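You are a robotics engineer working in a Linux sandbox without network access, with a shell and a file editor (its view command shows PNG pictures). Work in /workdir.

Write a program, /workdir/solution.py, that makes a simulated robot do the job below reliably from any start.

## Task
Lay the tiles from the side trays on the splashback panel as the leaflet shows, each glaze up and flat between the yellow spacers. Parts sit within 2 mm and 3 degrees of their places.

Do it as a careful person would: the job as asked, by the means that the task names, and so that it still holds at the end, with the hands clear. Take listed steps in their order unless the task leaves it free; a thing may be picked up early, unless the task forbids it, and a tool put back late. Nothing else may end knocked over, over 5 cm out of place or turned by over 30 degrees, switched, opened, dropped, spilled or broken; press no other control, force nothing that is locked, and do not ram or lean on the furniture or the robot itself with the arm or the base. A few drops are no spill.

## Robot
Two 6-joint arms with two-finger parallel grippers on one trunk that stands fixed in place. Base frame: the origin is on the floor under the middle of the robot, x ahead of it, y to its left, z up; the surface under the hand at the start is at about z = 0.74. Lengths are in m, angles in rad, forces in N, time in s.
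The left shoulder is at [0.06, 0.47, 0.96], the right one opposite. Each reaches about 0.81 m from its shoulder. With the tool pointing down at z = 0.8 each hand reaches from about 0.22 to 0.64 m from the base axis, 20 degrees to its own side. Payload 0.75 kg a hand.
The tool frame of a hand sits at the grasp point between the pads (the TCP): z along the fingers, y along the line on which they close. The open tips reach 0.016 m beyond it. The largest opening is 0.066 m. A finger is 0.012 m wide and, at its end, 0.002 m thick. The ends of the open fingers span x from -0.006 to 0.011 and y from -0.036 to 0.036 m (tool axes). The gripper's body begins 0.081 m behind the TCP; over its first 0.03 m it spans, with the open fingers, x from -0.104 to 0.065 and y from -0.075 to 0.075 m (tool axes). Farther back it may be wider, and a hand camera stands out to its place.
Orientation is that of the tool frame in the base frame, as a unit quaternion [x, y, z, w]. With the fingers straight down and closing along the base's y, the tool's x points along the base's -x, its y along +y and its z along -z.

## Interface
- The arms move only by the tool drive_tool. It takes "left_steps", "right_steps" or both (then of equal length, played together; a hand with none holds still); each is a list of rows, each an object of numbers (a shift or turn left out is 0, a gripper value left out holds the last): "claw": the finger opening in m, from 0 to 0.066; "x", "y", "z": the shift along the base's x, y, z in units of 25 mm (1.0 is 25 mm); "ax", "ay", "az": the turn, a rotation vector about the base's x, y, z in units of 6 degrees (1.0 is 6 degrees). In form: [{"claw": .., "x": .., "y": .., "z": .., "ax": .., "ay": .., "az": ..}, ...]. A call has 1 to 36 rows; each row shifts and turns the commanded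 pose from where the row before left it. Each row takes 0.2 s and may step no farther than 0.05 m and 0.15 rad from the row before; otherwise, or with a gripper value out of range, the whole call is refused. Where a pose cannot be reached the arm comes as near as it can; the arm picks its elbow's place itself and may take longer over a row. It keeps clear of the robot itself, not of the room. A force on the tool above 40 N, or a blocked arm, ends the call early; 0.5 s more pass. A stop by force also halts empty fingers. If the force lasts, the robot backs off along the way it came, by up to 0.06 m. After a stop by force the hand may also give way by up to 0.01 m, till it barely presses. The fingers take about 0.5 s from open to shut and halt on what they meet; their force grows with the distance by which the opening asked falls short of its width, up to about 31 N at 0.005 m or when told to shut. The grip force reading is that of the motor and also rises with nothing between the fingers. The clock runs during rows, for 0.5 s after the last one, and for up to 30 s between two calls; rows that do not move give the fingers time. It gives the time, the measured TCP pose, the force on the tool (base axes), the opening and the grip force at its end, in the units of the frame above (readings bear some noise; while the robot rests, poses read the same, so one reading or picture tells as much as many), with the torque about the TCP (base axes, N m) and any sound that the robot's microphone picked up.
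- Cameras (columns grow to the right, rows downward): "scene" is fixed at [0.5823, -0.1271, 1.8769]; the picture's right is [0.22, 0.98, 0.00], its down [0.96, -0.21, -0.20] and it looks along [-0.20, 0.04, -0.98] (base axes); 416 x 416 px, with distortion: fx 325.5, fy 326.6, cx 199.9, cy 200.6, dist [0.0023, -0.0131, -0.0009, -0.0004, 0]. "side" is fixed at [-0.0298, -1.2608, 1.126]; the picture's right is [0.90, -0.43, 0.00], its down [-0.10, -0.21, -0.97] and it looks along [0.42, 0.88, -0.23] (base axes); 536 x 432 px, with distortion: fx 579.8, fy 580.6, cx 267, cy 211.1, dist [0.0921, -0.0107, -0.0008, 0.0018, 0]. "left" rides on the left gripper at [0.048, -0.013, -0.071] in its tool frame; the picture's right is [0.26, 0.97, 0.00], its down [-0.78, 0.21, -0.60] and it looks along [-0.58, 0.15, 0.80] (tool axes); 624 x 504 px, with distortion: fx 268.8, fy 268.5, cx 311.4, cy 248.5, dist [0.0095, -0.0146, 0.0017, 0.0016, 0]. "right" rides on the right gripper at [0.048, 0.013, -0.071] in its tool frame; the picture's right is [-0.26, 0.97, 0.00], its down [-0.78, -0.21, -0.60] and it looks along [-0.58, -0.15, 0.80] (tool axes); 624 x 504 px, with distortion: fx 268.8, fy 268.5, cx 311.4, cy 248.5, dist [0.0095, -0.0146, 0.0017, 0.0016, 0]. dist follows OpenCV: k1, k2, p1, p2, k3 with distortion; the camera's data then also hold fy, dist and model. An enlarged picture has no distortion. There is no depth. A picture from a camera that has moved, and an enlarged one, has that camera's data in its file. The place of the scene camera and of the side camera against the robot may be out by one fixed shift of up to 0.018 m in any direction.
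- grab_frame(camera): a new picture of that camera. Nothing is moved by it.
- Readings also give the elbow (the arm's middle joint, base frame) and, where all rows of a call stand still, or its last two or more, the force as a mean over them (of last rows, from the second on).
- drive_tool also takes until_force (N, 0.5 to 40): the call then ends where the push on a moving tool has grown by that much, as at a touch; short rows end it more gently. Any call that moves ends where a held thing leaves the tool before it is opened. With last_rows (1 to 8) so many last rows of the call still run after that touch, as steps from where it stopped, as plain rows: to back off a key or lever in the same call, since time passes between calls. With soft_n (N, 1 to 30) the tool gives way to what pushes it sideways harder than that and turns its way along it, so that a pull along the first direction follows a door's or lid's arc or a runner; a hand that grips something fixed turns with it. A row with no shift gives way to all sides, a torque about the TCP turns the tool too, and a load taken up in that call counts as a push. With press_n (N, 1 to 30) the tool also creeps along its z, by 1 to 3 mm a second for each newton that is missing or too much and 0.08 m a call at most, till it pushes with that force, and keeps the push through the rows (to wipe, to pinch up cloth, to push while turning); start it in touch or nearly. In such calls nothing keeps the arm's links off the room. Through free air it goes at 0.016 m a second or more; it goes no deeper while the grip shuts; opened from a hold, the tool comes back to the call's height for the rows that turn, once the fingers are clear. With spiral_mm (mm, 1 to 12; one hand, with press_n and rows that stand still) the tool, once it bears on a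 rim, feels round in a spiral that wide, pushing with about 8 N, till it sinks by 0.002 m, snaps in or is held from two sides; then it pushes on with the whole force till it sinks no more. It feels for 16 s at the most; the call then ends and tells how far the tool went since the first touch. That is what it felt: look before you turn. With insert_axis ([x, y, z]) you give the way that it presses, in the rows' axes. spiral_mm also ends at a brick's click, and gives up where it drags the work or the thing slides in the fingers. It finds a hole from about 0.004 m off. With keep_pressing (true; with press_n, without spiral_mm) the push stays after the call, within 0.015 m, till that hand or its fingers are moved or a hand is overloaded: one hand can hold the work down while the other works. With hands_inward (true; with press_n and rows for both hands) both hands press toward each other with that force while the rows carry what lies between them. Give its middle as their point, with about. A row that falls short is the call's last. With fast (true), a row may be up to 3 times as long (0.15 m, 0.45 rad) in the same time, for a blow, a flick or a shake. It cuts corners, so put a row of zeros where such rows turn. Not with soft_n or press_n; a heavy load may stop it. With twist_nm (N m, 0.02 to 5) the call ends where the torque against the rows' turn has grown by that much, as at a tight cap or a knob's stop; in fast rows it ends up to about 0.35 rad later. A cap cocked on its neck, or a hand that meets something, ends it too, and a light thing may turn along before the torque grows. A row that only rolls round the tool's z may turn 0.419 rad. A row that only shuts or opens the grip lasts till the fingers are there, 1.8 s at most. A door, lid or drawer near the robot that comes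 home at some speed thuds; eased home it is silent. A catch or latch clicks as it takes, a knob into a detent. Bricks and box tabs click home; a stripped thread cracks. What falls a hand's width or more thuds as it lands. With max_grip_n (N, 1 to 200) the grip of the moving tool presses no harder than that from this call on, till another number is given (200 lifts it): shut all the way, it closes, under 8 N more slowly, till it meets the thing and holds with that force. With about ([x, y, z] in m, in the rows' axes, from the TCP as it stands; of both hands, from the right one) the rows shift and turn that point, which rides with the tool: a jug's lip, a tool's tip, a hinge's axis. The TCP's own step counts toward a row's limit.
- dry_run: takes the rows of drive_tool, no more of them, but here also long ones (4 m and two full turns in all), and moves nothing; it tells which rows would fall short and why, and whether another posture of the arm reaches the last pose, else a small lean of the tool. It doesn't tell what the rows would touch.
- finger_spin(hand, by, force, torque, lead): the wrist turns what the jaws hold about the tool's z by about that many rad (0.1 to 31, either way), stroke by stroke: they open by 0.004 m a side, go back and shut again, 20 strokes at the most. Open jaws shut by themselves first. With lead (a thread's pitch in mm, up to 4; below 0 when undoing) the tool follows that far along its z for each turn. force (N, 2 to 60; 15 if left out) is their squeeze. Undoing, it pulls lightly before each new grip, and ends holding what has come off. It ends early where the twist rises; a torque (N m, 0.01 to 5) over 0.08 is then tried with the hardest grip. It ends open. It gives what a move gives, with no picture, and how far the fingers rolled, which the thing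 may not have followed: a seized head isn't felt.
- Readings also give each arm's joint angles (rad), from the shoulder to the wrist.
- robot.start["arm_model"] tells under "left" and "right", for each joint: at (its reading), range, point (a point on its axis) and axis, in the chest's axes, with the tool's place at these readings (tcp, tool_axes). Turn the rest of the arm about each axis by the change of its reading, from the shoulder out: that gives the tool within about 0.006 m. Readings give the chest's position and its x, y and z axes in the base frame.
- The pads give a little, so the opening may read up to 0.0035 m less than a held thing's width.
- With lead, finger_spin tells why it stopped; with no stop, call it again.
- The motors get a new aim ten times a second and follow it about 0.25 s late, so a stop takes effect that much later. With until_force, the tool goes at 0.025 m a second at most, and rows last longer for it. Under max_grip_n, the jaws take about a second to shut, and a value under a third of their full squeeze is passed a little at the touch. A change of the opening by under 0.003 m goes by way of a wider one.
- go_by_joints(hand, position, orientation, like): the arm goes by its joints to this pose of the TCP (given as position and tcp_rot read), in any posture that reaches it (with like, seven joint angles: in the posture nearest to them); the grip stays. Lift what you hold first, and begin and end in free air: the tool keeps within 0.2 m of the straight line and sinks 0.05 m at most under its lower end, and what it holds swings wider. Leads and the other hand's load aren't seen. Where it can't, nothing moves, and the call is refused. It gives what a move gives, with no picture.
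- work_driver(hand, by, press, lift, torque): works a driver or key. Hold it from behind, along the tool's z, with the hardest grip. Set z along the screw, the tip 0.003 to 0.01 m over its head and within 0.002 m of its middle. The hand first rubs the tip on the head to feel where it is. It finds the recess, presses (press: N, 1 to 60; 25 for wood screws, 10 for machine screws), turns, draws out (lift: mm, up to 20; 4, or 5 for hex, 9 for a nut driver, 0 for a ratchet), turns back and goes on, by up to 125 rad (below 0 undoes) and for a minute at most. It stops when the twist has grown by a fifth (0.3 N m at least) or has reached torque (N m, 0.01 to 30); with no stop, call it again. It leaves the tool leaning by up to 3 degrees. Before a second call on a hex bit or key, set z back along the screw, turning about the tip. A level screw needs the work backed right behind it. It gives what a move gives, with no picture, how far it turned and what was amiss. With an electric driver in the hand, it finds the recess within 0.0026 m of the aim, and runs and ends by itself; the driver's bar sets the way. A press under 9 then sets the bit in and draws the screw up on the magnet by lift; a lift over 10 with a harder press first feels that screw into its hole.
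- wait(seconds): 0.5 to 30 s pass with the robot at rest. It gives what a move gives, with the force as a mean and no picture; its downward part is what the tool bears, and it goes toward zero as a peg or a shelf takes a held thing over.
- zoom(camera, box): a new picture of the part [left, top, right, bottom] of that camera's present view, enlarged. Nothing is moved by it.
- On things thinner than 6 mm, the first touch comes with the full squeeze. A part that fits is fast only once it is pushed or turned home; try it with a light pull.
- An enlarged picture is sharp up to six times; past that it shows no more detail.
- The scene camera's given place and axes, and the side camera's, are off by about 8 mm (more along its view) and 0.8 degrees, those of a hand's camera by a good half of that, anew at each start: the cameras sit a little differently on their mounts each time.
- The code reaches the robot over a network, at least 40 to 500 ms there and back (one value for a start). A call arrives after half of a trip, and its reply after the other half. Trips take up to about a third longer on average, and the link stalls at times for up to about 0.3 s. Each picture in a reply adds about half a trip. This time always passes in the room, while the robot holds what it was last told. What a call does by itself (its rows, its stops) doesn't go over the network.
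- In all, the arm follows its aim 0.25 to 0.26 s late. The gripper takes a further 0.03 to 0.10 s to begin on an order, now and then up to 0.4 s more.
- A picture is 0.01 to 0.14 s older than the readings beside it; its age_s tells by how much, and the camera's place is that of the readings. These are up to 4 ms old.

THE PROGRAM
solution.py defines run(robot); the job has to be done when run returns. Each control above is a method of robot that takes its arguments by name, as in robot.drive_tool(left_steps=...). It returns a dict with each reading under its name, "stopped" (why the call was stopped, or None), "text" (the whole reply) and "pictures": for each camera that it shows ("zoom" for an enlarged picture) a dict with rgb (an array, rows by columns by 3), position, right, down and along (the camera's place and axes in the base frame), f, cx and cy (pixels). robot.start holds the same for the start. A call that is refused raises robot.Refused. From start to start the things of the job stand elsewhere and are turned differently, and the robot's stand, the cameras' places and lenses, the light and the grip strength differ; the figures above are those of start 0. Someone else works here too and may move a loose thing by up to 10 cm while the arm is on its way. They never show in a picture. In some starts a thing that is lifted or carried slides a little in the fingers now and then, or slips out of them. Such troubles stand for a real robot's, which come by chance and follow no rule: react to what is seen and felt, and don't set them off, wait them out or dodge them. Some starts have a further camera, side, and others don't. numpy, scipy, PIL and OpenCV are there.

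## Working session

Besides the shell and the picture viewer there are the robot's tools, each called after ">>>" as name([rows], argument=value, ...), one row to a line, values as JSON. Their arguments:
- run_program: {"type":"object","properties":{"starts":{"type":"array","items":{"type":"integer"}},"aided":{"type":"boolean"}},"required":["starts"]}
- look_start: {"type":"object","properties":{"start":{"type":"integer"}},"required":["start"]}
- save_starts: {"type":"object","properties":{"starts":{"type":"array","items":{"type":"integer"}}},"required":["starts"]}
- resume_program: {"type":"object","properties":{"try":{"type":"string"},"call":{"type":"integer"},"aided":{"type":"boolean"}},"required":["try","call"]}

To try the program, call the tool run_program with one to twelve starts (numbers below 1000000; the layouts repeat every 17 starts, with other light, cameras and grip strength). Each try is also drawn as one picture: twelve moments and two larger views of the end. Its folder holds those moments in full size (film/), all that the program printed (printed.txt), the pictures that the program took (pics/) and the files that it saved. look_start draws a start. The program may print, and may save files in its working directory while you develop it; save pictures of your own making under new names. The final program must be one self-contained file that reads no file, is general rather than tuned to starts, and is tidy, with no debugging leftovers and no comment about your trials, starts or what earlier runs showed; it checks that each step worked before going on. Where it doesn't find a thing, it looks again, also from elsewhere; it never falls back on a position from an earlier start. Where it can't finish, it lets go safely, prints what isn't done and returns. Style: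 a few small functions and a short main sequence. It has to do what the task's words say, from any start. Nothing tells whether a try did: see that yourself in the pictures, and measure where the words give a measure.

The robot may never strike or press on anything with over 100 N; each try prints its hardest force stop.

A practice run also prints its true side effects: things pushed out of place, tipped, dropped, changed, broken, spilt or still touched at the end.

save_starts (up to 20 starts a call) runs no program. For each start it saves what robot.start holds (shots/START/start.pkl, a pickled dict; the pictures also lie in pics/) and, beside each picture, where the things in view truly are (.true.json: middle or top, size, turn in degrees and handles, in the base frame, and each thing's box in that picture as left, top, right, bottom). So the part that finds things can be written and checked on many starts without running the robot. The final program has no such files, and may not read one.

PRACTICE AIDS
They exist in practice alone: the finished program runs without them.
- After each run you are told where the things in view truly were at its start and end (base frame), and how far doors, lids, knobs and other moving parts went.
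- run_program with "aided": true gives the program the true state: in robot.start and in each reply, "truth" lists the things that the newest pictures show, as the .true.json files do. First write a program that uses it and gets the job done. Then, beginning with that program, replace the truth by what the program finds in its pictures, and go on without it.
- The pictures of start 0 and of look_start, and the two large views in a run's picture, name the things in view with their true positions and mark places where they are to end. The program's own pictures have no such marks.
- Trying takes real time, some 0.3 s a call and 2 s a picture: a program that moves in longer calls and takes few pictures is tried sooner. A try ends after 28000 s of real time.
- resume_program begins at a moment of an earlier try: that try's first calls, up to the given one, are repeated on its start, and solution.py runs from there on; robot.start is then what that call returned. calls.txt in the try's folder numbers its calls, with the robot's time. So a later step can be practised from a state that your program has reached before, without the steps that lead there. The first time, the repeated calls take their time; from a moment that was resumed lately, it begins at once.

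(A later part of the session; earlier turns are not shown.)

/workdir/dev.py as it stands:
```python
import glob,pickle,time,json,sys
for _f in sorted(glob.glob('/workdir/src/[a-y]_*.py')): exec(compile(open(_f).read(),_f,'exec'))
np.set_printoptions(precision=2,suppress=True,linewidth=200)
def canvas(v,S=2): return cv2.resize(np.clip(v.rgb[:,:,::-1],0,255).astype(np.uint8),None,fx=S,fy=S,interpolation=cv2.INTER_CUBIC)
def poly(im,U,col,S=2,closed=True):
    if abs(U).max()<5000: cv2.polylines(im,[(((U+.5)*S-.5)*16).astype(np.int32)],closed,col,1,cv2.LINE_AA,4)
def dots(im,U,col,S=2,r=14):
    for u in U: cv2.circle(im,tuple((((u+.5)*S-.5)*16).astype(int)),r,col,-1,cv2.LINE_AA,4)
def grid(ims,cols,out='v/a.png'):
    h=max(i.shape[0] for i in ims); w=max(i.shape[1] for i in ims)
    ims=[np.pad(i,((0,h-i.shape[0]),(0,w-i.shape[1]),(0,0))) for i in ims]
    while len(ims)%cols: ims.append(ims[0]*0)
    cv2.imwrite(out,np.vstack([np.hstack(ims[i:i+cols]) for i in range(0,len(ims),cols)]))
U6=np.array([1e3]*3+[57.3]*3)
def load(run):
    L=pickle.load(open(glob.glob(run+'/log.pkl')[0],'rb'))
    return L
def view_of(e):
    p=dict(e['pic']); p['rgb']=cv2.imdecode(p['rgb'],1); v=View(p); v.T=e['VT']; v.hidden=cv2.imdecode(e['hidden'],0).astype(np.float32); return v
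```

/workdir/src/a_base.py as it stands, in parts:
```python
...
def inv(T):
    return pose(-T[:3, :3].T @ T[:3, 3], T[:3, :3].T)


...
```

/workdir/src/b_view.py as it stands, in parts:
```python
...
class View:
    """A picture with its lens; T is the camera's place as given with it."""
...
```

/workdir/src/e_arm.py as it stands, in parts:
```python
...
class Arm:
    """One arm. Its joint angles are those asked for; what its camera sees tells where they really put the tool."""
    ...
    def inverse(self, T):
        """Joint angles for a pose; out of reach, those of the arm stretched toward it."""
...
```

```bash
cd /workdir && cat src/f_job.py; cat dbg.py; cat mk.sh; cat show.py
```

```text
# ---------------------------------------------------------------- grips

GRIP_DEPTH, CARRY_Z = 5 * MM, BED_Z + 28 * MM
OPEN, LOOSE, SHUT = 0.058, 0.0508, 0.040
FIRM = np.array([0.15 * MM] * 3 + [0.2 * DEG] * 3)
SLIDING = np.array([4 * MM, 0.2 * MM, 3 * MM, 0.6 * DEG, 6 * DEG, 0.4 * DEG])


def grip_pose(lean, back):
    """The tool in a tile's frame: the fingertips just below its top, and back from its middle by so much."""
    R = tool_turn(0, lean)
    lowest, pinch = R @ [4.3 * MM, 0, TIP_Z], R @ [(-0.7 + 5 * min(1, lean / (25 * DEG))) * MM, 0, TIP_Z]
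    return pose((-back - pinch[0], 0, THICK - GRIP_DEPTH - lowest[2]), R)


def grip_depth(grip):
    return THICK - apply(grip, [[4.3 * MM, 0, TIP_Z], [-5.7 * MM, 0, TIP_Z]])[:, 2].min()


# Each grip with what it costs: the more the tool leans and the farther back it holds, the farther the tile reaches.
GRIPS = sorted(((abs(lean - 18) / 10 + (max(lean - 36, 0) / 8) ** 2 + back / 6, grip_pose(lean * DEG, back * MM))
                for lean in (0, 8, 14, 18, 22, 26, 30, 34, 38, 42, 45, 48) for back in (0, 7, 14)), key=lambda g: g[0])


def tilt_of(T):
    return np.arccos(min(T[2, 2], 1))


def in_square(T, X, margin=0.0):
    return abs(apply(inv(T), X)[..., :2]).max(-1) < HALF + margin


def crowding(place, grip, others):
    """How far other tiles reach into the room that the fingers need beside a tile, in mm."""
    x = apply(grip, [0, 0, TIP_Z])[0]
    beside = np.arange(1, 13)
    X = apply(place, [[[x + dx * MM, side * (HALF + d * MM), THICK - GRIP_DEPTH] for dx in (-9, 0, 9) for side in (-1, 1)]
                      for d in beside])
    blocked = np.zeros(len(beside), bool)
    for other in others:
        if norm(other[:2, 3] - place[:2, 3]) < 0.09:
            blocked |= (in_square(other, X) & (apply(inv(other), X)[..., 2] < THICK - MM)).any(1)
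    return (13 - beside[blocked]).max(initial=0)


class Tile:
    """A loose tile; 'stray' if it does not lie in a tray as it should, and the closing ways that failed on it."""

    def __init__(self, place, colour, stray=False):
        self.place, self.colour, self.stray, self.failed = place, colour, stray, []


class Site:
    """What is known of the panel and the tiles."""

    def __init__(self, robot):
        self.robot, self.panel, self.loose, self.fresh = robot, None, [], False
        self.laid = {(r, c) for r in range(5) for c in range(8) if r > 2 or c > 5}

    def laid_poses(self):
        return [cell_pose(cell) for cell in self.laid]

    def obstacles(self, but=None):
        return [self.panel @ T for T in self.laid_poses()] + [t.place for t in self.loose if t is not but]

    def over_panel(self, X, margin=0.0):
        x, y = apply(inv(self.panel), X)[..., :2].T
        return (x > -0.015 - margin) & (x < 5 * PITCH + 0.015 + margin) & (y > -0.015 - margin) & (y < 8 * PITCH + 0.015 + margin)

    def overview(self, middle, radius):
        """An enlarged picture of the scene camera around a point."""
        whole = View(self.robot.start["pictures"]["scene"])
        half = min(whole.f[0] * radius / apply(inv(whole.T), middle)[2], whole.size.min() / 2)
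        uv = np.clip(whole.px(inv(whole.T), middle), half, whole.size - half)
        return View(self.robot.zoom(camera="scene", box=[int(a) for a in np.r_[uv - half, uv + half]])["pictures"]["zoom"])

    def locate_panel(self):
        for x, y, radius in ((0.52, -0.03, 0.27), (0.5, -0.06, 0.21), (0.52, 0, 0.36), (0.5, 0.1, 0.25), (0.5, -0.2, 0.25)):
            self.panel = find_panel(self.overview([x, y, BED_Z], radius))
            if self.panel is not None:
                return
        raise Trouble("the panel was not found")

    def squares(self):
        """All tiles that the scene camera shows, each with the colour that it seems to have."""
        middle = apply(self.panel, [2 * PITCH, 4 * PITCH, 0])
        found = []
        for x, y, radius in ((*middle[:2], 0.29), (0.54, middle[1] - 0.43, 0.31), (0.5, middle[1] + 0.41, 0.27)):
            view = self.overview([x, y, TRAY_Z], radius)
            table = np.median(view.rgb.reshape(-1, 3), 0)
            for place, score in find_squares(view, inv(view.T) @ flat(x, y, TRAY_Z), radius, step=1.5 * MM):
                place = flat(x, y, TRAY_Z) @ place
                top = view.px(inv(view.T) @ place, [[0, 0, THICK]])
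                above = view.on_plane(inv(view.T), top, BED_Z + THICK)[0]
                if self.over_panel(above):
                    place[:3, 3] = above - [0, 0, THICK]
                if view.sees(view.px(inv(view.T) @ place, ring(HALF, THICK))).all():
                    found.append((score, place, glaze_of(view, inv(view.T) @ place) / table.mean()))
            rec("survey", view, found=list(found))  #DBG
        tiles = []
        for score, place, glaze in sorted(found, key=lambda f: -f[0]):
            if all(norm(place[:2, 3] - t.place[:2, 3]) > 0.03 for t in tiles):
                colour = "blue" if glaze[2] > 1.25 * glaze[0] else "white" if glaze.mean() > 1.35 else "black"
                tiles.append(Tile(place, colour, bool(self.over_panel(place[:3, 3], HALF))))
                tiles[-1].glaze, tiles[-1].score = glaze, score  #DBG
        return tiles

    def cell_under(self, place):
        """The cell that a tile seems to fill, if any."""
        T = inv(self.panel) @ place
        cell = tuple(int(i) for i in T[:2, 3] // PITCH)
        square = abs(np.sin(2 * yaw_of(T))) < 0.15 and norm(T[:2, 3] - cell_pose(cell)[:2, 3]) < 6 * MM
        return cell if square and 0 <= cell[0] < 5 and 0 <= cell[1] < 8 else None

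    def survey(self):
        """Lists the loose tiles anew, keeping what was learnt of those that have not moved."""
        tiles, before = self.squares(), self.loose
        self.shown = {self.cell_under(t.place): t.colour for t in tiles}
        self.loose = [t for t in tiles if self.cell_under(t.place) not in self.laid]
        for tile in self.loose:
            for old in before:
                if norm(tile.place[:2, 3] - old.place[:2, 3]) < 12 * MM:
                    tile.colour, tile.stray, tile.failed = old.colour, old.stray or tile.stray, old.failed
        self.fresh = True
        say("survey", len(self.loose), " ".join("%s%s(%.2f %.2f %.2f)" % (t.colour[:3], "*" * t.stray, t.score, t.glaze.mean(), t.glaze[2] / t.glaze[0]) for t in self.loose), "unshown", [c for c in self.laid if c not in self.shown])  #DBG

    def free_spot(self):
        """A place on the table in front of the panel that both arms reach."""
        x = apply(self.panel, [0, 4 * PITCH, 0])[0] - 0.058
        spots = [flat(x, y, TABLE_Z) for y in (0, -0.04, 0.04, -0.08, 0.08)]
        return max(spots, key=lambda T: min([0.075] + [norm(T[:2, 3] - t.place[:2, 3]) for t in self.loose]))


# ---------------------------------------------------------------- planning

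def hover_over(place, grip):
    return raised(place @ grip @ pose((0, 0, -0.025)), 0.025)


def carried(T, place):
    """The pose T of the tool, with its tile at 'place', raised till the tile clears the panel."""
    return raised(T, max(CARRY_Z - place[2, 3], 0.02))


def fits(site, arm, T):
    """Whether the arm reaches a pose near the work, with the gripper's body clear of the tiles."""
    if arm.room(T) < 0.02 or arm.room(raised(T, 0.04)) < 0:
        return False
    body = apply(T, [[0.065, y, -0.081] for y in (-0.075, 0, 0.075)])
    return (body[:, 2] > np.where(site.over_panel(body), BED_Z, TRAY_Z) + THICK + 8 * MM).all()


def best_move(site, arm, tile, goal):
    """The cheapest way for one arm to take a tile to the goal: cost, the tile's pose as gripped, and the grip."""
    best, others = (np.inf, None, None), site.obstacles(tile)
    for cost, grip in GRIPS:
        if cost >= best[0] or not fits(site, arm, goal @ grip):
            continue
        for quarter in range(4):
            place = tile.place @ flat(0, 0, 0, quarter * np.pi / 2)
            if abs(yaw_of(place)) > 2.3 or not fits(site, arm, place @ grip):
                continue
            total = cost + 0.4 * abs(yaw_of(place)) + 1.5 * crowding(place, grip, others)
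            total += 6 * sum(abs(np.cos(yaw_of(place) - yaw)) > 0.7 for yaw in tile.failed)
            if total < best[0] and arm.room(hover_over(place, grip)) > 0:
                route = arm.route(carried(place @ grip, place), carried(goal @ grip, goal))
                if min(map(arm.room, route)) > 0:
                    best = total, place, grip
    return best


def next_move(site, arms, colour, cell):
    """Chooses arm, tile, grip and goal: the cell itself or, where no arm manages both ends, a spot on the table."""
    goal, spot, options = site.panel @ cell_pose(cell), site.free_spot(), []
    onward = min(best_move(site, arm, Tile(spot, colour), goal)[0] for arm in arms)
    for tile in site.loose:
        if tile.colour != colour:
            continue
        urge = 100 * tile.stray + 6 * min(norm(tile.place[:2, 3] - arm.shoulder[:2]) for arm in arms)
        for arm in arms:
            for target, extra in ((goal, 0), (spot, onward + 4)):
                cost, place, grip = best_move(site, arm, tile, target)
                options.append((cost + extra - urge, arm, tile, place, grip, target))
    cost, *move = min(options, key=lambda option: option[0], default=[np.inf])
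    if cost == np.inf:
        raise Trouble("no %s tile can be brought to its place" % colour)
    return (*move, move[-1] is goal)


# ---------------------------------------------------------------- handling

def sight_panel(site, arm, view, near, others=(), limit=0.015):
    """Finds the spacers around a point of the panel and corrects the arm by them; returns the panel as seen."""
    guess, tiles = inv(view.T) @ site.panel, site.laid_poses() + list(others)
    fitted = fit_panel(view, guess, tiles, near)
    if fitted[1] < 0.85:
        fitted = max(fitted, fit_panel(view, match_spacers(view, guess, tiles, near, limit), tiles, near), key=lambda f: f[1])
    T, share, count = fitted
    view.note = "panel %.2f %d" % (share, count)  #DBG
    if share < 0.7 or count < 2:
        rec("nopanel", view, PT=T, guess=guess, tiles=tiles, near=near)  #DBG
        raise Trouble("the spacers were not seen" + view.note)
    arm.learn(site.panel, T)
    return T


def side_colour(view, T):
    """A tile's colour from the rim of its glaze on the near side, where no lamp is mirrored."""
    y = np.linspace(-0.6, 0.6, 30) * HALF
    glaze, body = (np.median(sample(view.rgb, view.px(T, np.c_[0 * y - HALF, y, 0 * y + z])), 0) for z in (8.1 * MM, 4.5 * MM))
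    view.note2 = glaze, body  #DBG
    return "blue" if glaze[2] > 1.35 * glaze[0] else "white" if glaze[1] > 1.05 * body[1] else "black"


def spot_tile(site, arm, tile, place):
    """Looks for the tile from above it; returns its pose, and corrects the arm by it if it lies where it did."""
    view = arm.look(None)
    guess = inv(view.T) @ place
    others = [inv(place) @ T for T in site.obstacles(tile)]
    tries = [(0, guess)] if tile.stray else []
    for z in (0, -7 * MM, 7 * MM):
        tries += [(score, guess @ flat(*T[:2, 3], z, (yaw_of(T) + np.pi / 4) % (np.pi / 2) - np.pi / 4))
                  for T, score in find_squares(view, guess @ pose((0, 0, z)), 0.03, 0.2)[:1]]
    sigma = spread(5, 7) if tile.stray else spread(4, 3)
    fitted = [fit_tile(view, T, [inv(T) @ guess @ other for other in others] if tile.stray else (), sigma, 20) for _, T in tries]
    T, share = max(fitted, key=lambda f: f[1], default=(guess, 0))
    off, seen = twist(inv(guess) @ T), view.T @ T
    rec("spot", view, T0=guess, T=T, colour=tile.colour); say(" spot %.2f" % share, off * U6)  #DBG
    known = min(norm(q - arm.q) for q, _ in arm.fixes)
    if share < 0.7 or not site.fresh and (norm(off[:2]) > (10 + 15 * known) * MM or abs(off[5]) > 10 * DEG):
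        raise Trouble("a tile is not where it was")
    if tile.stray and site.over_panel(place[:3, 3], 0.03) or tilt_of(seen) > 5 * DEG or abs(off[5]) > 10 * DEG:
        place = seen
    arm.learn(place, T)
    return place


def pick(site, arm, tile, place, grip):
    """Grips a tile by the top of two sides and lifts it; returns its pose in the camera's frame."""
    arm.travel(hover_over(place, grip), OPEN)
    place = spot_tile(site, arm, tile, place)
    site.fresh = False
    tile.failed.append(yaw_of(place))
    for attempt in range(6):
        height = 0 if attempt else 0.011
        arm.settle(raised(place @ grip, height))
        view = arm.look()
        T, share = fit_tile(view, inv(view.T) @ place)
        off = twist(inv(raised(place @ grip, height)) @ place @ inv(arm.mount @ T))
        shift = place[:3, :3].T @ (place @ grip)[:3, :3] @ off[:3]
        rec("pick", view, T0=inv(view.T) @ place, T=T, colour=tile.colour, h=height); say(" pick", height, "%.2f" % share, shift * 1e3, off[3:] * 57.3, side_colour(view, T), *view.note2, arm.reading[arm.name + "_force"])  #DBG
        if share < 0.65:
            raise Trouble("a tile was lost from sight")
        if not attempt and side_colour(view, T) != tile.colour:
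            tile.colour, tile.failed = side_colour(view, T), []
            raise Trouble("a tile has another colour than it seemed")
        arm.learn(place, T)
        if attempt and norm(shift[:2]) < 2.5 * MM and -1.5 * MM < shift[2] < (0.7 + 0.3 * attempt) * MM:
            break
    else:
        raise Trouble("the fingers did not get down beside a tile")
    arm.grip(SHUT)
    if not arm.holds():
        raise Trouble("the fingers closed on nothing")
    site.loose.remove(tile)
    arm.lift(max(CARRY_Z - place[2, 3], 0.02))
    taken = twist(inv(grip) @ inv(arm.mount @ T)) * [1, 0, 1, 0, 1, 0]
    held = inv(grip @ untwist(taken) @ arm.mount)
    return held_tile(arm, arm.look(), held, FIRM * [2, 3, 2, 3, 2, 3])


def held_tile(arm, view, held, sigma=FIRM):
    """The pose of the held tile in the camera's frame: as before, unless the picture shows that it slid."""
    if not arm.holds():
        raise Trouble("a tile slipped out of the fingers")
    T, share = fit_tile(view, held, sigma=sigma, reach=6)
    slid, better = fit_tile(view, held, sigma=SLIDING, reach=45) if share < 0.9 else (T, 0)
    if better > share + 0.15:
        T, share = slid, better
    rec("held", view, T0=held, T=T, colour=0); say("  held %.2f %.2f" % (share, better), twist(inv(held) @ T) * U6, "depth %.1f" % (grip_depth(inv(arm.mount @ T)) * 1e3), arm.width)  #DBG
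    if share < 0.4:
        raise Trouble("the held tile was not seen")
    return T


def set_down(site, arm, held, colour, spot):
    """Leaves the held tile on the table."""
    goal = spot @ inv(arm.mount @ held)
    arm.travel(carried(goal, spot))
    arm.settle(raised(goal, -3 * MM), rise=0.015)
    arm.grip(OPEN)
    site.loose.append(Tile(spot, colour, stray=True))
    arm.lift(0.05)


def is_seated(site, arm, cell, colour):
    """Looks whether a tile of that colour lies flat in the cell."""
    view, C = arm.look(), cell_pose(cell)
    panel = sight_panel(site, arm, view, C[:3, 3], [C])
    others = [inv(C) @ T for T in site.laid_poses()]
    T, share = fit_tile(view, panel @ C, others, spread(1.5, 2))
    corners = apply(inv(panel @ C) @ T, ring(HALF, 0)) - ring(HALF, 0)
    rec("laid", view, T=panel, H=T, colour=colour, cell=cell, laid=site.laid_poses()); say(" laid %.2f" % share, view.note, twist(inv(panel @ C) @ T) * U6, side_colour(view, T))  #DBG
    return share > 0.7 and abs(corners[:, :2]).max() < 1.5 * MM and corners[:, 2].max() < 1.8 * MM


def lay(site, arm, held, colour, cell):
    """Lowers the held tile between the spacers, lets go once it is seen to be between them, and checks its seat."""
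    C = cell_pose(cell)
    for attempt in range(12):
        low = max(grip_depth(inv(arm.mount @ held)) - 1.8 * MM, 2.5 * MM)
        height = (CARRY_Z - BED_Z, 0.012, low)[min(attempt, 2)]
        goal = raised(site.panel @ C, height) @ inv(arm.mount @ held)
        arm.settle(goal) if attempt else arm.travel(goal)
        view = arm.look()
        now = held_tile(arm, view, held)
        if norm(twist(inv(held) @ now) / FIRM) > 4:
            held = now
        panel = sight_panel(site, arm, view, C[:3, 3], [inv(site.panel) @ view.T @ now])
        corners = apply(inv(panel @ C) @ now, ring(HALF, 0)) - ring(HALF, 0)
        aside, above = abs(corners[:, :2]).max(), corners[:, 2].max()
        LOG.pop(); rec("lay", view, T=panel, H=now, colour=colour, cell=cell, laid=site.laid_poses(), h=height); say(" lay %.1f" % (height * 1e3), view.note, twist(inv(panel @ C) @ now) * U6, "aside %.2f above %.1f" % (aside * 1e3, above * 1e3), arm.reading[arm.name + "_force"])  #DBG
        if attempt > 1 and (aside < 0.8 * MM and above < low + 3 * MM or aside < 1.1 * MM and above < 4.2 * MM):
            break
    else:
        raise Trouble("a tile did not go between the spacers")
    arm.grip(LOOSE)
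    site.loose.append(Tile(site.panel @ C, colour, stray=True))
    arm.lift(0.025)
    if not is_seated(site, arm, cell, colour):
        raise Trouble("a tile does not lie flat")
    site.loose.pop()
    site.laid.add(cell)


def prepare(site, arm):
    """Finds how the hand's camera sits, and then by the spacers where the hand really is."""
    front = site.free_spot()[0, 3]
    for dx, y, z in ((-0.08, 0.1, 0.83), (-0.06, 0.16, 0.86), (-0.1, 0.02, 0.82)):
        arm.travel(pose((max(front + dx, 0.27), y * arm.side, z), tool_turn(0, 0)))
        if arm.calibrate():
            break
    else:
        raise Trouble("the fingers of the %s hand were not seen" % arm.name)
    for column, height in ((3 + arm.side, 0.09), (3 + 2 * arm.side, 0.11), (3, 0.08)):
        near = cell_pose((1, column))[:3, 3]
        arm.travel(site.panel @ pose(near + [0, 0, height], tool_turn(0, 28 * DEG)))
        try:
            view = arm.look(None)
            sight_panel(site, arm, view, near, limit=0.045)
            say("first fix", arm.name, view.note, arm.errors * 1e3)  #DBG
            return
        except Trouble:
            continue
    raise Trouble("the %s hand's camera did not find the panel" % arm.name)


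def leaflet(site):
    """The cells and their colours in the leaflet's order: white row, band, white row."""
    band = ["black", "blue"] if site.shown.get((1, 6)) != "blue" else ["blue", "black"]
    return [((row, column), band[column % 2] if row == 1 else "white") for row in (2, 1, 0) for column in range(5, -1, -1)]


def bring_tile(site, arms, cell, colour):
    """One move toward filling a cell."""
    arm, tile, place, grip, goal, direct = next_move(site, arms, colour, cell)
    say("MOVE", cell, colour, arm.name, "direct" if direct else "stage", twist(place)[[0, 1, 5]] * [1e3, 1e3, 57.3], "lean %.0f back %.0f" % (np.arccos(-grip[2, 2]) / DEG, apply(grip, [0.004, 0, TIP_Z])[0] * -1e3), "t", arm.reading["clock"])  #DBG
    for other in arms:
        if other is not arm:
            other.park()
    held = pick(site, arm, tile, place, grip)
    if direct:
        lay(site, arm, held, colour, cell)
    else:
        set_down(site, arm, held, colour, goal)


def start_afresh(site, arms):
    for arm in arms:
        arm.park()
    site.survey()


def run(robot):
    site, arms = Site(robot), [Arm(robot, "right"), Arm(robot, "left")]
    try:  #DBG
        for arm in arms:
            arm.park()
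        site.locate_panel()
        say("panel", twist(site.panel) * U6)  #DBG
        for arm in arms:
            prepare(site, arm)
            arm.park()
        site.survey()
        for cell, colour in leaflet(site):
            for _ in range(5):
                try:
                    bring_tile(site, arms, cell, colour)
                except Trouble as trouble:
                    say("TROUBLE", trouble); print("TROUBLE", cell, trouble)  #DBG
                    if any(arm.holds() for arm in arms): return  #DBG
                    start_afresh(site, arms)
                if cell in site.laid:
                    break
            else:
                return
        start_afresh(site, arms)
    finally: print("laid", len(site.laid) - 22); rec("end", site.overview(apply(site.panel, [.08, .16, 0]), .2)); dump()  #DBG
import pickle as _pk, time as _tm
np.set_printoptions(precision=2,suppress=True,linewidth=200)
U6=np.array([1e3]*3+[57.3]*3)
LOG=[]
_vi=View.__init__
def _init(self,pic):
    _vi(self,pic); self.pic=pic
View.__init__=_init
def rec(tag,view,**k):
    p=dict(view.pic); p['rgb']=cv2.imencode('.png',p['rgb'])[1]
    LOG.append(dict(tag=tag,pic=p,VT=view.T,hidden=cv2.imencode('.png',(view.hidden>0).astype(np.uint8))[1],**k))
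def say(*a):
    with open('notes.txt','a') as f: print(*a,file=f)
def dump(): _pk.dump(LOG,open('log.pkl','wb'))
#!/bin/bash
cd /workdir; cat src/[a-y]_*.py dbg.py $@ > solution.py; python3 -m py_compile solution.py
from dev import *
def draw(e,S=1.5):
    v=view_of(e); im=canvas(v,S); im=(255*(im/255.)**.75).astype(np.uint8)
    T=e['H'] if 'H' in e else e.get('T')
    if T is not None and 'colour' in e:
        X,n,k,_=tile_outline(v,T); dots(im,v.px(T,X),(0,0,255),S,12)
    if 'cell' in e:
        X,n,k=spacer_outline(v,e['T'],e['laid']+[inv(e['T'])@e['H']],np.zeros(3)); dots(im,v.px(e['T'],X),(255,0,255),S,10)
    cv2.putText(im,'%s %s'%(e['tag'],e.get('h','')),(5,20),0,.7,(0,255,0),2)
    return im
if __name__=='__main__':
    L=load(sys.argv[1]); S=float(sys.argv[2]); cols=int(sys.argv[3])
    if len(sys.argv)==4: print([(i,e['tag']) for i,e in enumerate(L)])
    else: grid([draw(L[int(i)],S) for i in sys.argv[4:]],cols)
```

```bash
cd /workdir && cat dev.py; cat runs/010_start9/notes.txt | cut -c1-220; cat runs/010_start9/printed.txt | tail -20
```

```text
import glob,pickle,time,json,sys
for _f in sorted(glob.glob('/workdir/src/[a-y]_*.py')): exec(compile(open(_f).read(),_f,'exec'))
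np.set_printoptions(precision=2,suppress=True,linewidth=200)
def canvas(v,S=2): return cv2.resize(np.clip(v.rgb[:,:,::-1],0,255).astype(np.uint8),None,fx=S,fy=S,interpolation=cv2.INTER_CUBIC)
def poly(im,U,col,S=2,closed=True):
    if abs(U).max()<5000: cv2.polylines(im,[(((U+.5)*S-.5)*16).astype(np.int32)],closed,col,1,cv2.LINE_AA,4)
def dots(im,U,col,S=2,r=14):
    for u in U: cv2.circle(im,tuple((((u+.5)*S-.5)*16).astype(int)),r,col,-1,cv2.LINE_AA,4)
def grid(ims,cols,out='v/a.png'):
    h=max(i.shape[0] for i in ims); w=max(i.shape[1] for i in ims)
    ims=[np.pad(i,((0,h-i.shape[0]),(0,w-i.shape[1]),(0,0))) for i in ims]
    while len(ims)%cols: ims.append(ims[0]*0)
    cv2.imwrite(out,np.vstack([np.hstack(ims[i:i+cols]) for i in range(0,len(ims),cols)]))
U6=np.array([1e3]*3+[57.3]*3)
def load(run):
    L=pickle.load(open(glob.glob(run+'/log.pkl')[0],'rb'))
    return L
def view_of(e):
    p=dict(e['pic']); p['rgb']=cv2.imdecode(p['rgb'],1); v=View(p); v.T=e['VT']; v.hidden=cv2.imdecode(e['hidden'],0).astype(np.float32); return v
panel [ 410.51 -221.49  761.      0.      0.      0.42]
first fix right panel 0.99 16 [  5.14  19.99   9.07   4.94 -26.54  72.04 -15.9   -6.28  -6.3 ]
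first fix left panel 1.00 14 [-16.2   31.06   2.82  18.54   7.75 -21.22  -8.16  -4.23  -1.88]
survey 18 whi(0.66 2.15 0.98) whi(0.65 2.12 0.98) bla(0.64 0.69 1.01) blu(0.63 1.13 2.21) bla(0.63 0.75 1.01) whi(0.62 2.14 0.97) whi(0.60 2.04 0.97) whi(0.59 2.12 0.97) blu(0.59 1.68 1.36) whi(0.58 2.07 0.97) whi(0.58 2
MOVE (2, 5) white right stage [ 663.   -395.24  -12.  ] lean 18 back 1 t 33.3
 spot 1.00 [ 0.16  5.78 -0.59  0.02  1.19  0.78]
 pick 0.011 1.00 [-0.98 -1.07 -0.48] [-0.   -0.67 -0.17] white [75.11 74.93 71.07] [55.44 49.55 40.55] [-3.1, -1.5, 4.5]
 pick 0 1.00 [-0.31 -0.26 -2.39] [ 0.27  0.28 -0.09] white [67.85 68.92 65.16] [51.74 46.14 37.4 ] [-16.3, -2.7, 3.4]
 pick 0 1.00 [2.8  1.95 4.03] [-0.23 -0.64  0.12] white [65.79 67.14 63.1 ] [49.25 43.91 35.64] [0.1, -0.6, 3.1]
 pick 0 1.00 [-1.21 -0.69 -0.95] [0.16 0.42 0.03] white [66.57 66.84 62.77] [50.97 45.79 37.16] [-17.9, -3.5, 4.3]
  held 1.00 0.00 [-0.08  0.01 -0.05  0.05 -0.06  0.05] depth 5.9 0.0468
MOVE (2, 5) white left direct [350.99   0.     0.  ] lean 18 back 1 t 57.0
 spot 1.00 [-0.76  4.11 -0.62 -0.12  0.6  -0.89]
 pick 0.011 1.00 [0.32 0.91 0.07] [0.17 0.03 0.33] white [74.51 87.99 83.78] [60.5  61.68 50.94] [1.3, -3.4, 4.7]
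 pick 0 1.00 [ 1.16  1.48 -0.5 ] [ 0.14 -0.36 -0.1 ] white [57.78 68.42 64.21] [46.17 47.12 38.74] [-0.1, -0.7, 4.7]
  held 1.00 0.00 [ 0.07 -0.03  0.3   0.19 -0.04  0.01] depth 5.8 0.0468
  held 0.94 0.00 [-0.03 -0.03 -0.    0.04  0.    0.  ] depth 5.8 0.0468
 lay 28.0 panel 0.92 3 [-4.86  3.34 25.24  0.84 -0.44  0.33] aside 5.00 above 25.8 [-11.8, 10.2, 2.5]
  held 0.81 0.81 [-0.03 -0.01  0.01  0.02 -0.03 -0.02] depth 5.8 0.0468
 lay 12.0 panel 0.98 3 [ 0.85  1.43  9.83  0.14  0.31 -0.31] aside 1.56 above 10.0 [-17.9, 16.0, 2.2]
  held 0.82 0.80 [-0.03  0.03  0.01  0.02 -0.03 -0.  ] depth 5.8 0.0468
 lay 4.0 panel 0.99 3 [-0.47 -0.28  4.78 -0.2  -0.13  0.08] aside 0.51 above 4.9 [-11.6, 12.1, 2.8]
 laid 0.95 panel 1.00 4 [-0.14  0.17  0.25 -0.02 -0.32  0.4 ] white
MOVE (2, 4) white right direct [ 601.5  -368.24   84.01] lean 38 back 14 t 101.7
 spot 0.95 [14.26 -0.72  6.66 -0.28 -1.33  1.15]
 pick 0.011 1.00 [ 0.1   3.33 -1.37] [-0.72  0.04  0.63] white [46.45 47.35 41.98] [34.39 30.56 23.09] [-16.4, 0.6, 5.7]
 pick 0 1.00 [ 1.18 -0.36 -0.8 ] [-0.06  0.06 -0.13] white [47.53 49.04 42.97] [32.1  27.4  20.25] [-16.3, 0.9, 4.2]
  held 1.00 0.00 [-0.07  0.01 -0.13  0.13 -0.03 -0.03] depth 5.7 0.0468
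  held 0.84 0.68 [-0.05  0.   -0.1   0.01 -0.05 -0.  ] depth 5.6 0.0468
 lay 28.0 panel 0.97 6 [-4.63 -0.07 27.42  1.87 -0.82 -0.69] aside 4.91 above 28.5 [5.4, 6.3, 2.8]
  held 0.97 0.00 [-0.04  0.02 -0.09 -0.01 -0.05  0.01] depth 5.6 0.0468
TROUBLE the spacers were not seenpanel 0.08 1
TROUBLE (2, 4) the spacers were not seenpanel 0.08 1
laid 1
```

View /workdir/runs/010_start9/film.png

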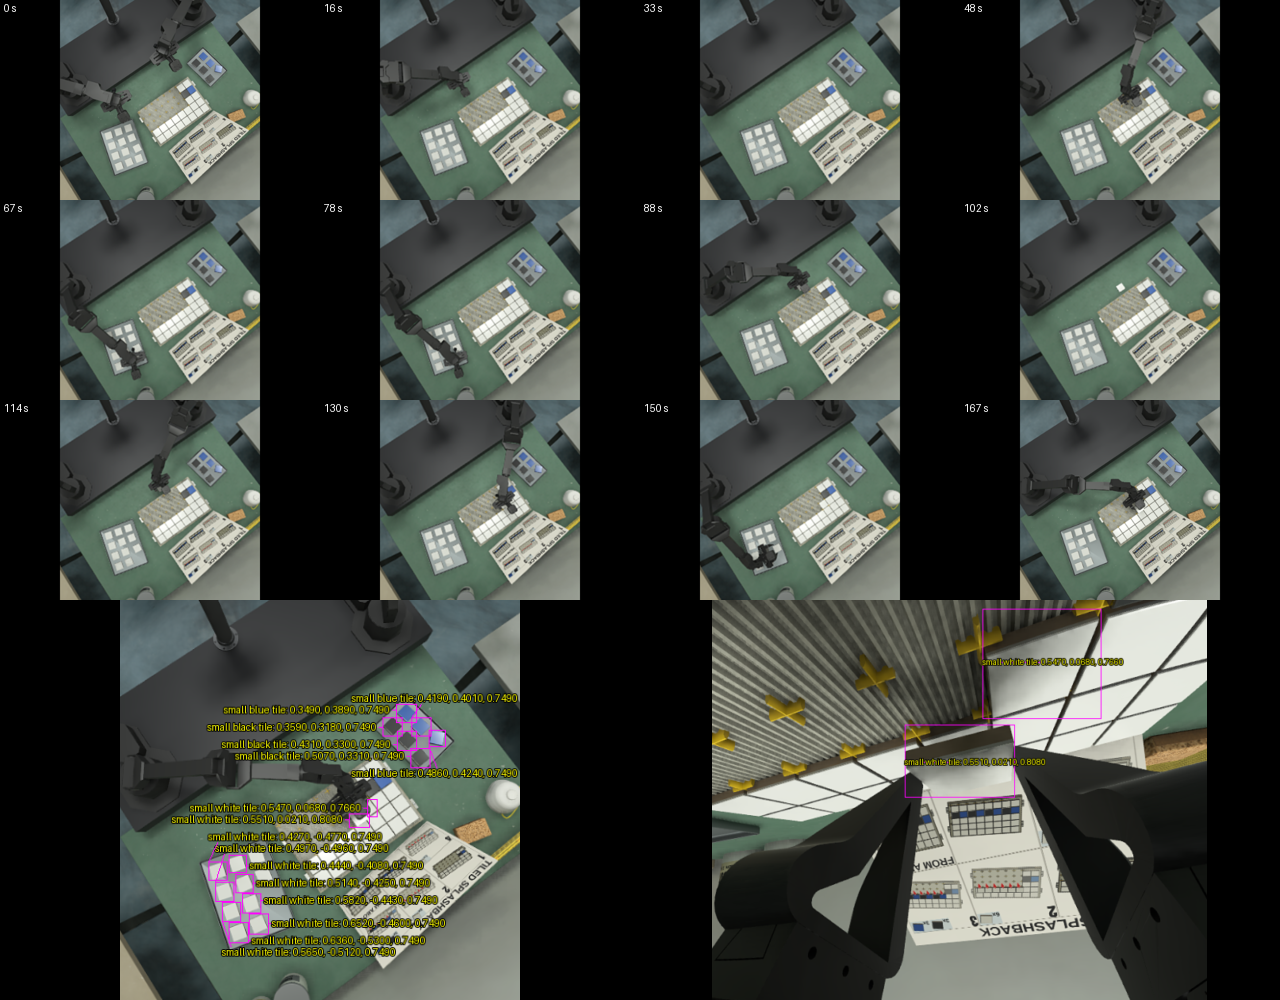

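```bash
cd /workdir && tail -8 runs/010_start9/calls.txt | cut -c1-900; ls runs/010_start9 runs/010_start9/film; python3 show.py runs/010_start9 1 2
```

```text
72 155.2 s drive_tool
73 156.8 s drive_tool
74 157.1 s zoom
75 162.8 s drive_tool
76 163.1 s zoom
77 165.6 s drive_tool
78 166.0 s zoom
79 166.6 s zoom
runs/010_start9:
calls.txt
film
film.png
log.pkl
notes.txt
pics
printed.txt
solution.py

runs/010_start9/film:
00_0s.png
01_16s.png
02_33s.png
03_48s.png
04_67s.png
05_78s.png
06_88s.png
07_102s.png
08_114s.png
09_130s.png
10_150s.png
11_167s.png
[(0, 'survey'), (1, 'survey'), (2, 'survey'), (3, 'spot'), (4, 'pick'), (5, 'pick'), (6, 'pick'), (7, 'pick'), (8, 'held'), (9, 'spot'), (10, 'pick'), (11, 'pick'), (12, 'held'), (13, 'lay'), (14, 'lay'), (15, 'lay'), (16, 'laid'), (17, 'spot'), (18, 'pick'), (19, 'pick'), (20, 'held'), (21, 'lay'), (22, 'held'), (23, 'nopanel'), (24, 'end')]
```

```bash
cd /workdir && cat > t1.py <<'E'
from dev import *
L=load('runs/010_start9')
for i in (20,21,22,23):
    e=L[i]; p=e['pic']
    print(i,e['tag'],'read cam',np.array(p['position']),np.array(p['along']),'believed',e['VT'][:3,3], e['VT'][:3,2])
E
python3 t1.py; python3 show.py runs/010_start9 1 2 21 22; ls runs/010_start9/pics | tail -4
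```

```text
20 held read cam [ 0.59 -0.46  0.84] [ 0.22  0.94 -0.26] believed [ 0.58 -0.47  0.84] [ 0.25  0.93 -0.28]
21 lay read cam [0.45 0.02 0.83] [ 0.95 -0.13 -0.27] believed [0.43 0.02 0.84] [ 0.95 -0.14 -0.28]
22 held read cam [0.46 0.02 0.85] [ 0.96 -0.12 -0.26] believed [0.43 0.02 0.82] [ 0.95 -0.14 -0.28]
23 nopanel read cam [0.46 0.02 0.85] [ 0.96 -0.12 -0.26] believed [0.43 0.02 0.82] [ 0.95 -0.14 -0.28]
098_zoom.json
098_zoom.png
099_zoom.json
099_zoom.png
```

View /workdir/v/a.png

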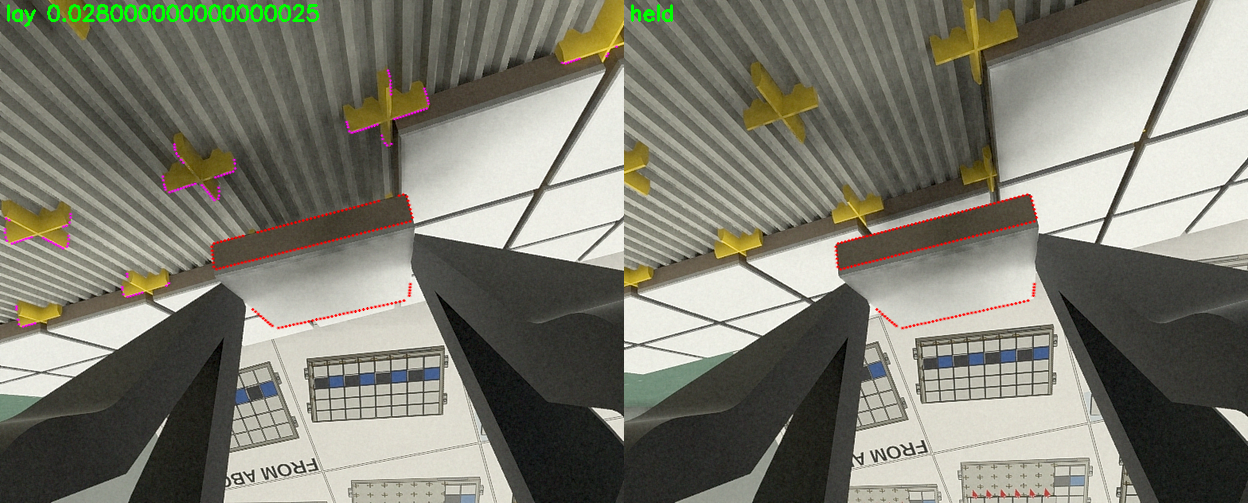

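```bash
cd /workdir && python3 - <<'E'
import pickle,numpy as np
s=pickle.load(open('shots/9/start.pkl','rb'))
m=s['arm_model']
print(type(m), m.keys())
r=m['right']
print(r if not isinstance(r,dict) else '\n'.join('%s: %s'%(k,v) for k,v in r.items()))
print(s['right_joint angles'], s['right_position'])
E
cat e3lib.py | head -80
```

```text
<class 'dict'> dict_keys(['left', 'right'])
at: [0.67719, -0.00681, 0.0, 1.6427, -0.00017, 1.52071, 0.67579]
range: [[-3.05433, 3.05433], [-1.81514, 1.22173], [0.0, 0.0], [0.03491, 3.10669], [-3.05433, 3.05433], [-1.8326, 2.19911], [-3.05433, 3.05433]]
point: [[0.06, -0.47, -0.048], [0.06, -0.47, 0.0], [0.06, -0.47, 0.0], [0.1048, -0.434, 0.3004], [0.2603, -0.3089, 0.2874], [0.3381, -0.2464, 0.2809], [0.3369, -0.2474, 0.1762]]
axis: [[0.0, 0.0, 1.0], [-0.6266, 0.7794, 0.0], [0.0, 0.0, 0.0], [-0.6266, 0.7794, 0.0], [0.7777, 0.6252, -0.0649], [-0.6266, 0.7794, -0.0002], [-0.0114, -0.0094, -0.9999]]
slides: [False, False, False, False, False, False, False]
tcp: [0.3359, -0.2483, 0.0812]
tool_axes: [[-0.9999, -0.0005, 0.0106], [-0.0006, 1.0, -0.0094], [-0.0106, -0.0094, -0.9999]]
[0.677, -0.007, 0.0, 1.642, 0.0, 1.52, 0.675] [0.336, -0.2483, 1.0411]
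DEPTH=4.5*MM
def grip_pose(lean,back):
    R=tool_turn(0,lean)
    low=R@[4.3*MM,0,TIP_Z]; mid=R@[(-0.7+5*min(1,lean/(25*DEG)))*MM,0,TIP_Z]
    return pose((-back-mid[0],0,THICK-DEPTH-low[2]),R)
def scene(robot,X,rad):
    v=View(robot.start['pictures']['scene']); T=inv(v.T); u=v.px(T,X); r=v.f[0]*rad/apply(T,X)[2]
    u=np.clip(u,r,v.size-r)
    return View(robot.zoom(camera='scene',box=[int(a) for a in np.r_[u-r,u+r]])['pictures']['zoom'])
def see_panel(arm,panel,laid,origin,limit=0,box=CLOSE_VIEW,view=None):
    view=view or arm.look(box); T0=T=inv(view.T)@panel
    if limit: T=match_spacers(view,T,laid,origin,limit)
    T,q,n=fit_panel(view,T,laid,origin)
    return view,T,q,n,twist(inv(T0@pose(origin))@T@pose(origin))*U6
def pick(arm,W,colour,G,others):
    goal=W@G
    arm.travel(raised(goal@pose((0,0,-.025)),.025),0.058)
    view=arm.look(None); T0=inv(view.T)@W
    c=[(s,pose((0,0,dz))@F) for dz in (0,-.007,.007) for F,s in find_squares(view,T0@pose((0,0,dz)),.03,.2)]
    s,F=max(c,key=lambda a:a[0]); F=flat(*F[:3,3],(yaw_of(F)+np.pi/4)%(np.pi/2)-np.pi/4)
    T,q=fit_tile(view,T0@F,colour,reaches=(8,4,2.5,2)); rec('spot',view,T0=T0@F,T=T,colour=colour)
    say(' spot %.2f %.2f'%(s,q),twist(inv(T0)@T)*U6); arm.learn(W,T)
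    for h in (.010,0,0):
        arm.settle(raised(goal,h)); view=arm.look(); T0=inv(view.T)@W
        T,q=fit_tile(view,T0,colour); rec('pick',view,T0=T0,T=T,colour=colour,h=h); e=twist(inv(T0)@T)*U6
        say(' pick',h,'%.2f'%q,e,'lag',(arm.aim-arm.inverse(arm.read_pose()))*1e3,arm.reading[arm.name+'_force']); arm.learn(W,T)
        if h==0 and abs(e[:3]).max()<.8: break
    arm.grip(0.04); say(' gripped',arm.width,arm.reading[arm.name+'_gripper_force'])
    arm.lift(.04); view=arm.look(); H,q=fit_tile(view,T,colour); rec('held',view,T0=T,T=H,colour=colour)
    say(' held %.2f'%q,twist(inv(T)@H)*U6,arm.width,'tool in tile',twist(inv(G)@inv(arm.mount@H))*U6)
    return H
def lay(arm,H,colour,panel,cell,laid,release=.0035):
    C=cell_pose(cell); o=C[:3,3]
    for k,h in enumerate((.030,.009,.009,release)):
        goal=raised(panel@C,h)@inv(arm.mount@H)
        (arm.settle if k else arm.travel)(goal)
        view=arm.look(); H2,q2=fit_tile(view,H,colour,reaches=(6,3,2)); d=twist(inv(H)@H2)*U6; H=H2
        here=inv(inv(view.T)@panel)@H
        view,T,q,n,e=see_panel(arm,panel,laid+[here],o,.02 if k==0 else 0,view=view)
        rec('lay',view,T=T,H=H,colour=colour,cell=cell,laid=list(laid),h=h)
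        say(' lay',h,'%.2f %d %.2f'%(q,n,q2),'in cell',twist(inv(T@C)@H)*U6,'hand',d,arm.reading[arm.name+'_force']); arm.learn(panel,T)
    arm.grip(0.0505); arm.lift(.012)
    for k in range(2):
        view,T,q,n,e=see_panel(arm,panel,laid+[C],o); S,q2=fit_tile(view,T@C,colour,reaches=(8,4,2.5,2))
        rec('laid',view,T=T,H=S,colour=colour,cell=cell,laid=list(laid))
        say(' laid %.2f %d %.2f'%(q,n,q2),twist(inv(T@C)@S)*U6,arm.width)
        if k==0: arm.lift(.03,.06)
    laid.append(C)
def run(robot):
    try: work(robot)
    finally: dump()
```

```bash
cd /workdir && cat > t1.py <<'E'
from dev import *
np.set_printoptions(precision=3)
class R: start=pickle.load(open('shots/9/start.pkl','rb'))
for run,idx in (('runs/010_start9',None),):
  L=load(run)
  for i,e in enumerate(L):
    if e['tag'] in('survey','end'): continue
    name='right' if (i<9 or i>16) else 'left'
    arm=Arm(R,name)
    p=dict(e['pic']); p['rgb']=cv2.imdecode(p['rgb'],1); v=View(p)
    T=v.T@inv(arm.mount)
    print(i,e['tag'],name,T[:3,3],arm.inverse(T))
E
python3 t1.py
```

```text
3 spot right [ 0.66  -0.398  0.814] [ 0.165  1.062  0.866 -0.17   0.937  0.415]
4 pick right [ 0.67  -0.396  0.776] [ 0.162  1.174  0.777 -0.155  0.926  0.39 ]
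5 pick right [ 0.67  -0.395  0.763] [ 0.162  1.214  0.741 -0.151  0.94   0.39 ]
6 pick right [ 0.674 -0.393  0.769] [ 0.163  1.203  0.743 -0.15   0.928  0.393]
7 pick right [ 0.669 -0.395  0.764] [ 0.161  1.208  0.746 -0.146  0.941  0.388]
8 held right [ 0.669 -0.394  0.81 ] [ 0.163  1.134  0.732 -0.137  1.031  0.376]
9 spot left [0.352 0.004 0.813] [-1.11   0.955  1.078  0.333  0.985 -1.284]
10 pick left [0.36  0.009 0.775] [-1.087  1.02   1.094  0.334  0.9   -1.265]
11 pick left [0.361 0.01  0.763] [-1.087  1.042  1.095  0.347  0.878 -1.287]
12 held left [0.36  0.011 0.814] [-1.087  0.945  1.092  0.32   0.975 -1.253]
13 lay left [0.545 0.072 0.809] [-0.754  1.228  0.558  0.231  1.134 -0.838]
14 lay left [0.551 0.07  0.793] [-0.745  1.281  0.503  0.215  1.132 -0.815]
15 lay left [0.549 0.068 0.788] [-0.75   1.28   0.525  0.223  1.106 -0.836]
16 laid left [0.55  0.066 0.818] [-0.749  1.246  0.491  0.208  1.166 -0.814]
17 spot right [ 0.601 -0.407  0.808] [-0.106  1.063  0.996  0.705  1.188 -1.915]
18 pick right [ 0.603 -0.379  0.779] [-0.061  1.139  0.968  0.749  1.155 -1.938]
19 pick right [ 0.607 -0.378  0.768] [-0.059  1.162  0.959  0.757  1.129 -1.961]
20 held right [ 0.608 -0.378  0.817] [-0.059  1.065  0.973  0.74   1.18  -1.911]
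21 lay right [0.53  0.009 0.808] [ 0.946  1.36   0.408 -0.623  1.052  1.126]
22 held right [0.539 0.014 0.822] [ 0.94   1.421  0.241 -0.596  1.126  1.046]
23 nopanel right [0.539 0.014 0.822] [ 0.94   1.421  0.241 -0.596  1.126  1.046]
```

```bash
cd /workdir && cat runs/010_start0/notes.txt | cut -c1-200 | sed -n 18,40p; python3 show.py runs/010_start0 1 2
```

```text
 lay 12.0 panel 0.97 3 [-0.9   1.1   7.49 -0.08 -0.07 -0.19] aside 1.17 above 7.6 [-14.7, 12.5, 3.2]
  held 0.99 0.00 [-0.05 -0.01  0.01  0.01  0.01  0.01] depth 4.3 0.0468
 lay 2.5 panel 0.97 2 [-0.93  0.3   3.63  0.44  0.09  0.21] aside 1.01 above 3.8 [-15.6, 15.5, 2.9]
 laid 0.94 panel 0.97 4 [ 0.33  0.36  0.19 -0.12 -0.24 -0.06] white
MOVE (2, 4) white right direct [ 610.5  -407.22  -72.01] lean 45 back 7 t 89.2
 spot 1.00 [ 3.47 -4.09  1.65  0.55 -0.22 -1.39]
 pick 0.011 1.00 [ 1.6   0.29 -1.24] [ 0.14 -0.4  -0.18] white [86.27 86.57 83.69] [62.21 54.72 46.19] [-14.4, -5.8, 5.5]
 pick 0 1.00 [0.31 1.25 1.14] [-0.18 -0.03  0.44] white [69.13 68.8  66.38] [53.52 47.4  39.25] [-11.4, -3.3, 5.3]
 pick 0 1.00 [-0.31 -0.94 -0.46] [ 0.4  -0.    0.11] white [76.7  76.9  73.75] [60.33 53.84 44.86] [-14.9, -5.2, 5.5]
  held 1.00 1.00 [ 0.07  0.02 -0.59 -0.02  2.16 -0.07] depth 5.2 0.0468
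TROUBLE the right arm stopped: stopped in row 10 (right hand): the held thing left the tool; the commanded pose is now the measured one
survey 17 whi(0.71 1.96 0.99) whi(0.66 2.06 0.99) bla(0.66 0.67 1.03) bla(0.66 0.73 1.03) whi(0.65 2.04 0.99) blu(0.65 1.11 2.29) whi(0.64 2.08 0.99) whi(0.64 2.08 0.99) whi(0.63 2.08 1.00) bla(0.63 0
MOVE (2, 4) white right stage [ 588.97 -265.22   21.  ] lean 18 back 1 t 148.0
 spot 0.56 [-1.55  0.87  6.57 -1.13  1.44  7.7 ]
TROUBLE a tile is not where it was
survey 17 whi(0.71 1.96 0.99) whi(0.67 2.06 1.00) bla(0.66 0.67 1.02) bla(0.65 0.73 1.03) whi(0.65 2.04 0.99) blu(0.65 1.11 2.30) whi(0.64 2.07 1.00) whi(0.64 2.07 0.99) bla(0.63 0.82 1.03) whi(0.63 2
MOVE (2, 4) white right stage [ 588.97 -265.22   21.  ] lean 18 back 1 t 165.0
 spot 0.57 [-1.35  1.7   6.2  -0.94  1.65  7.65]
TROUBLE a tile is not where it was
survey 17 whi(0.71 1.95 0.99) whi(0.67 2.06 0.99) bla(0.66 0.67 1.03) bla(0.65 0.73 1.03) whi(0.65 2.04 1.00) blu(0.65 1.11 2.29) whi(0.64 2.08 1.00) whi(0.64 2.07 0.99) bla(0.63 0.83 1.03) whi(0.63 2
MOVE (2, 4) white right stage [ 588.97 -265.22   21.  ] lean 18 back 1 t 182.0
 spot 0.60 [-1.48  0.21  6.87 -1.01  1.66  7.88]
TROUBLE a tile is not where it was
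[(0, 'survey'), (1, 'survey'), (2, 'survey'), (3, 'spot'), (4, 'pick'), (5, 'pick'), (6, 'held'), (7, 'spot'), (8, 'pick'), (9, 'pick'), (10, 'held'), (11, 'lay'), (12, 'lay'), (13, 'lay'), (14, 'laid'), (15, 'spot'), (16, 'pick'), (17, 'pick'), (18, 'pick'), (19, 'held'), (20, 'survey'), (21, 'survey'), (22, 'survey'), (23, 'spot'), (24, 'survey'), (25, 'survey'), (26, 'survey'), (27, 'spot'), (28, 'survey'), (29, 'survey'), (30, 'survey'), (31, 'spot'), (32, 'survey'), (33, 'survey'), (34, 'survey'), (35, 'spot'), (36, 'survey'), (37, 'survey'), (38, 'survey'), (39, 'end')]
```

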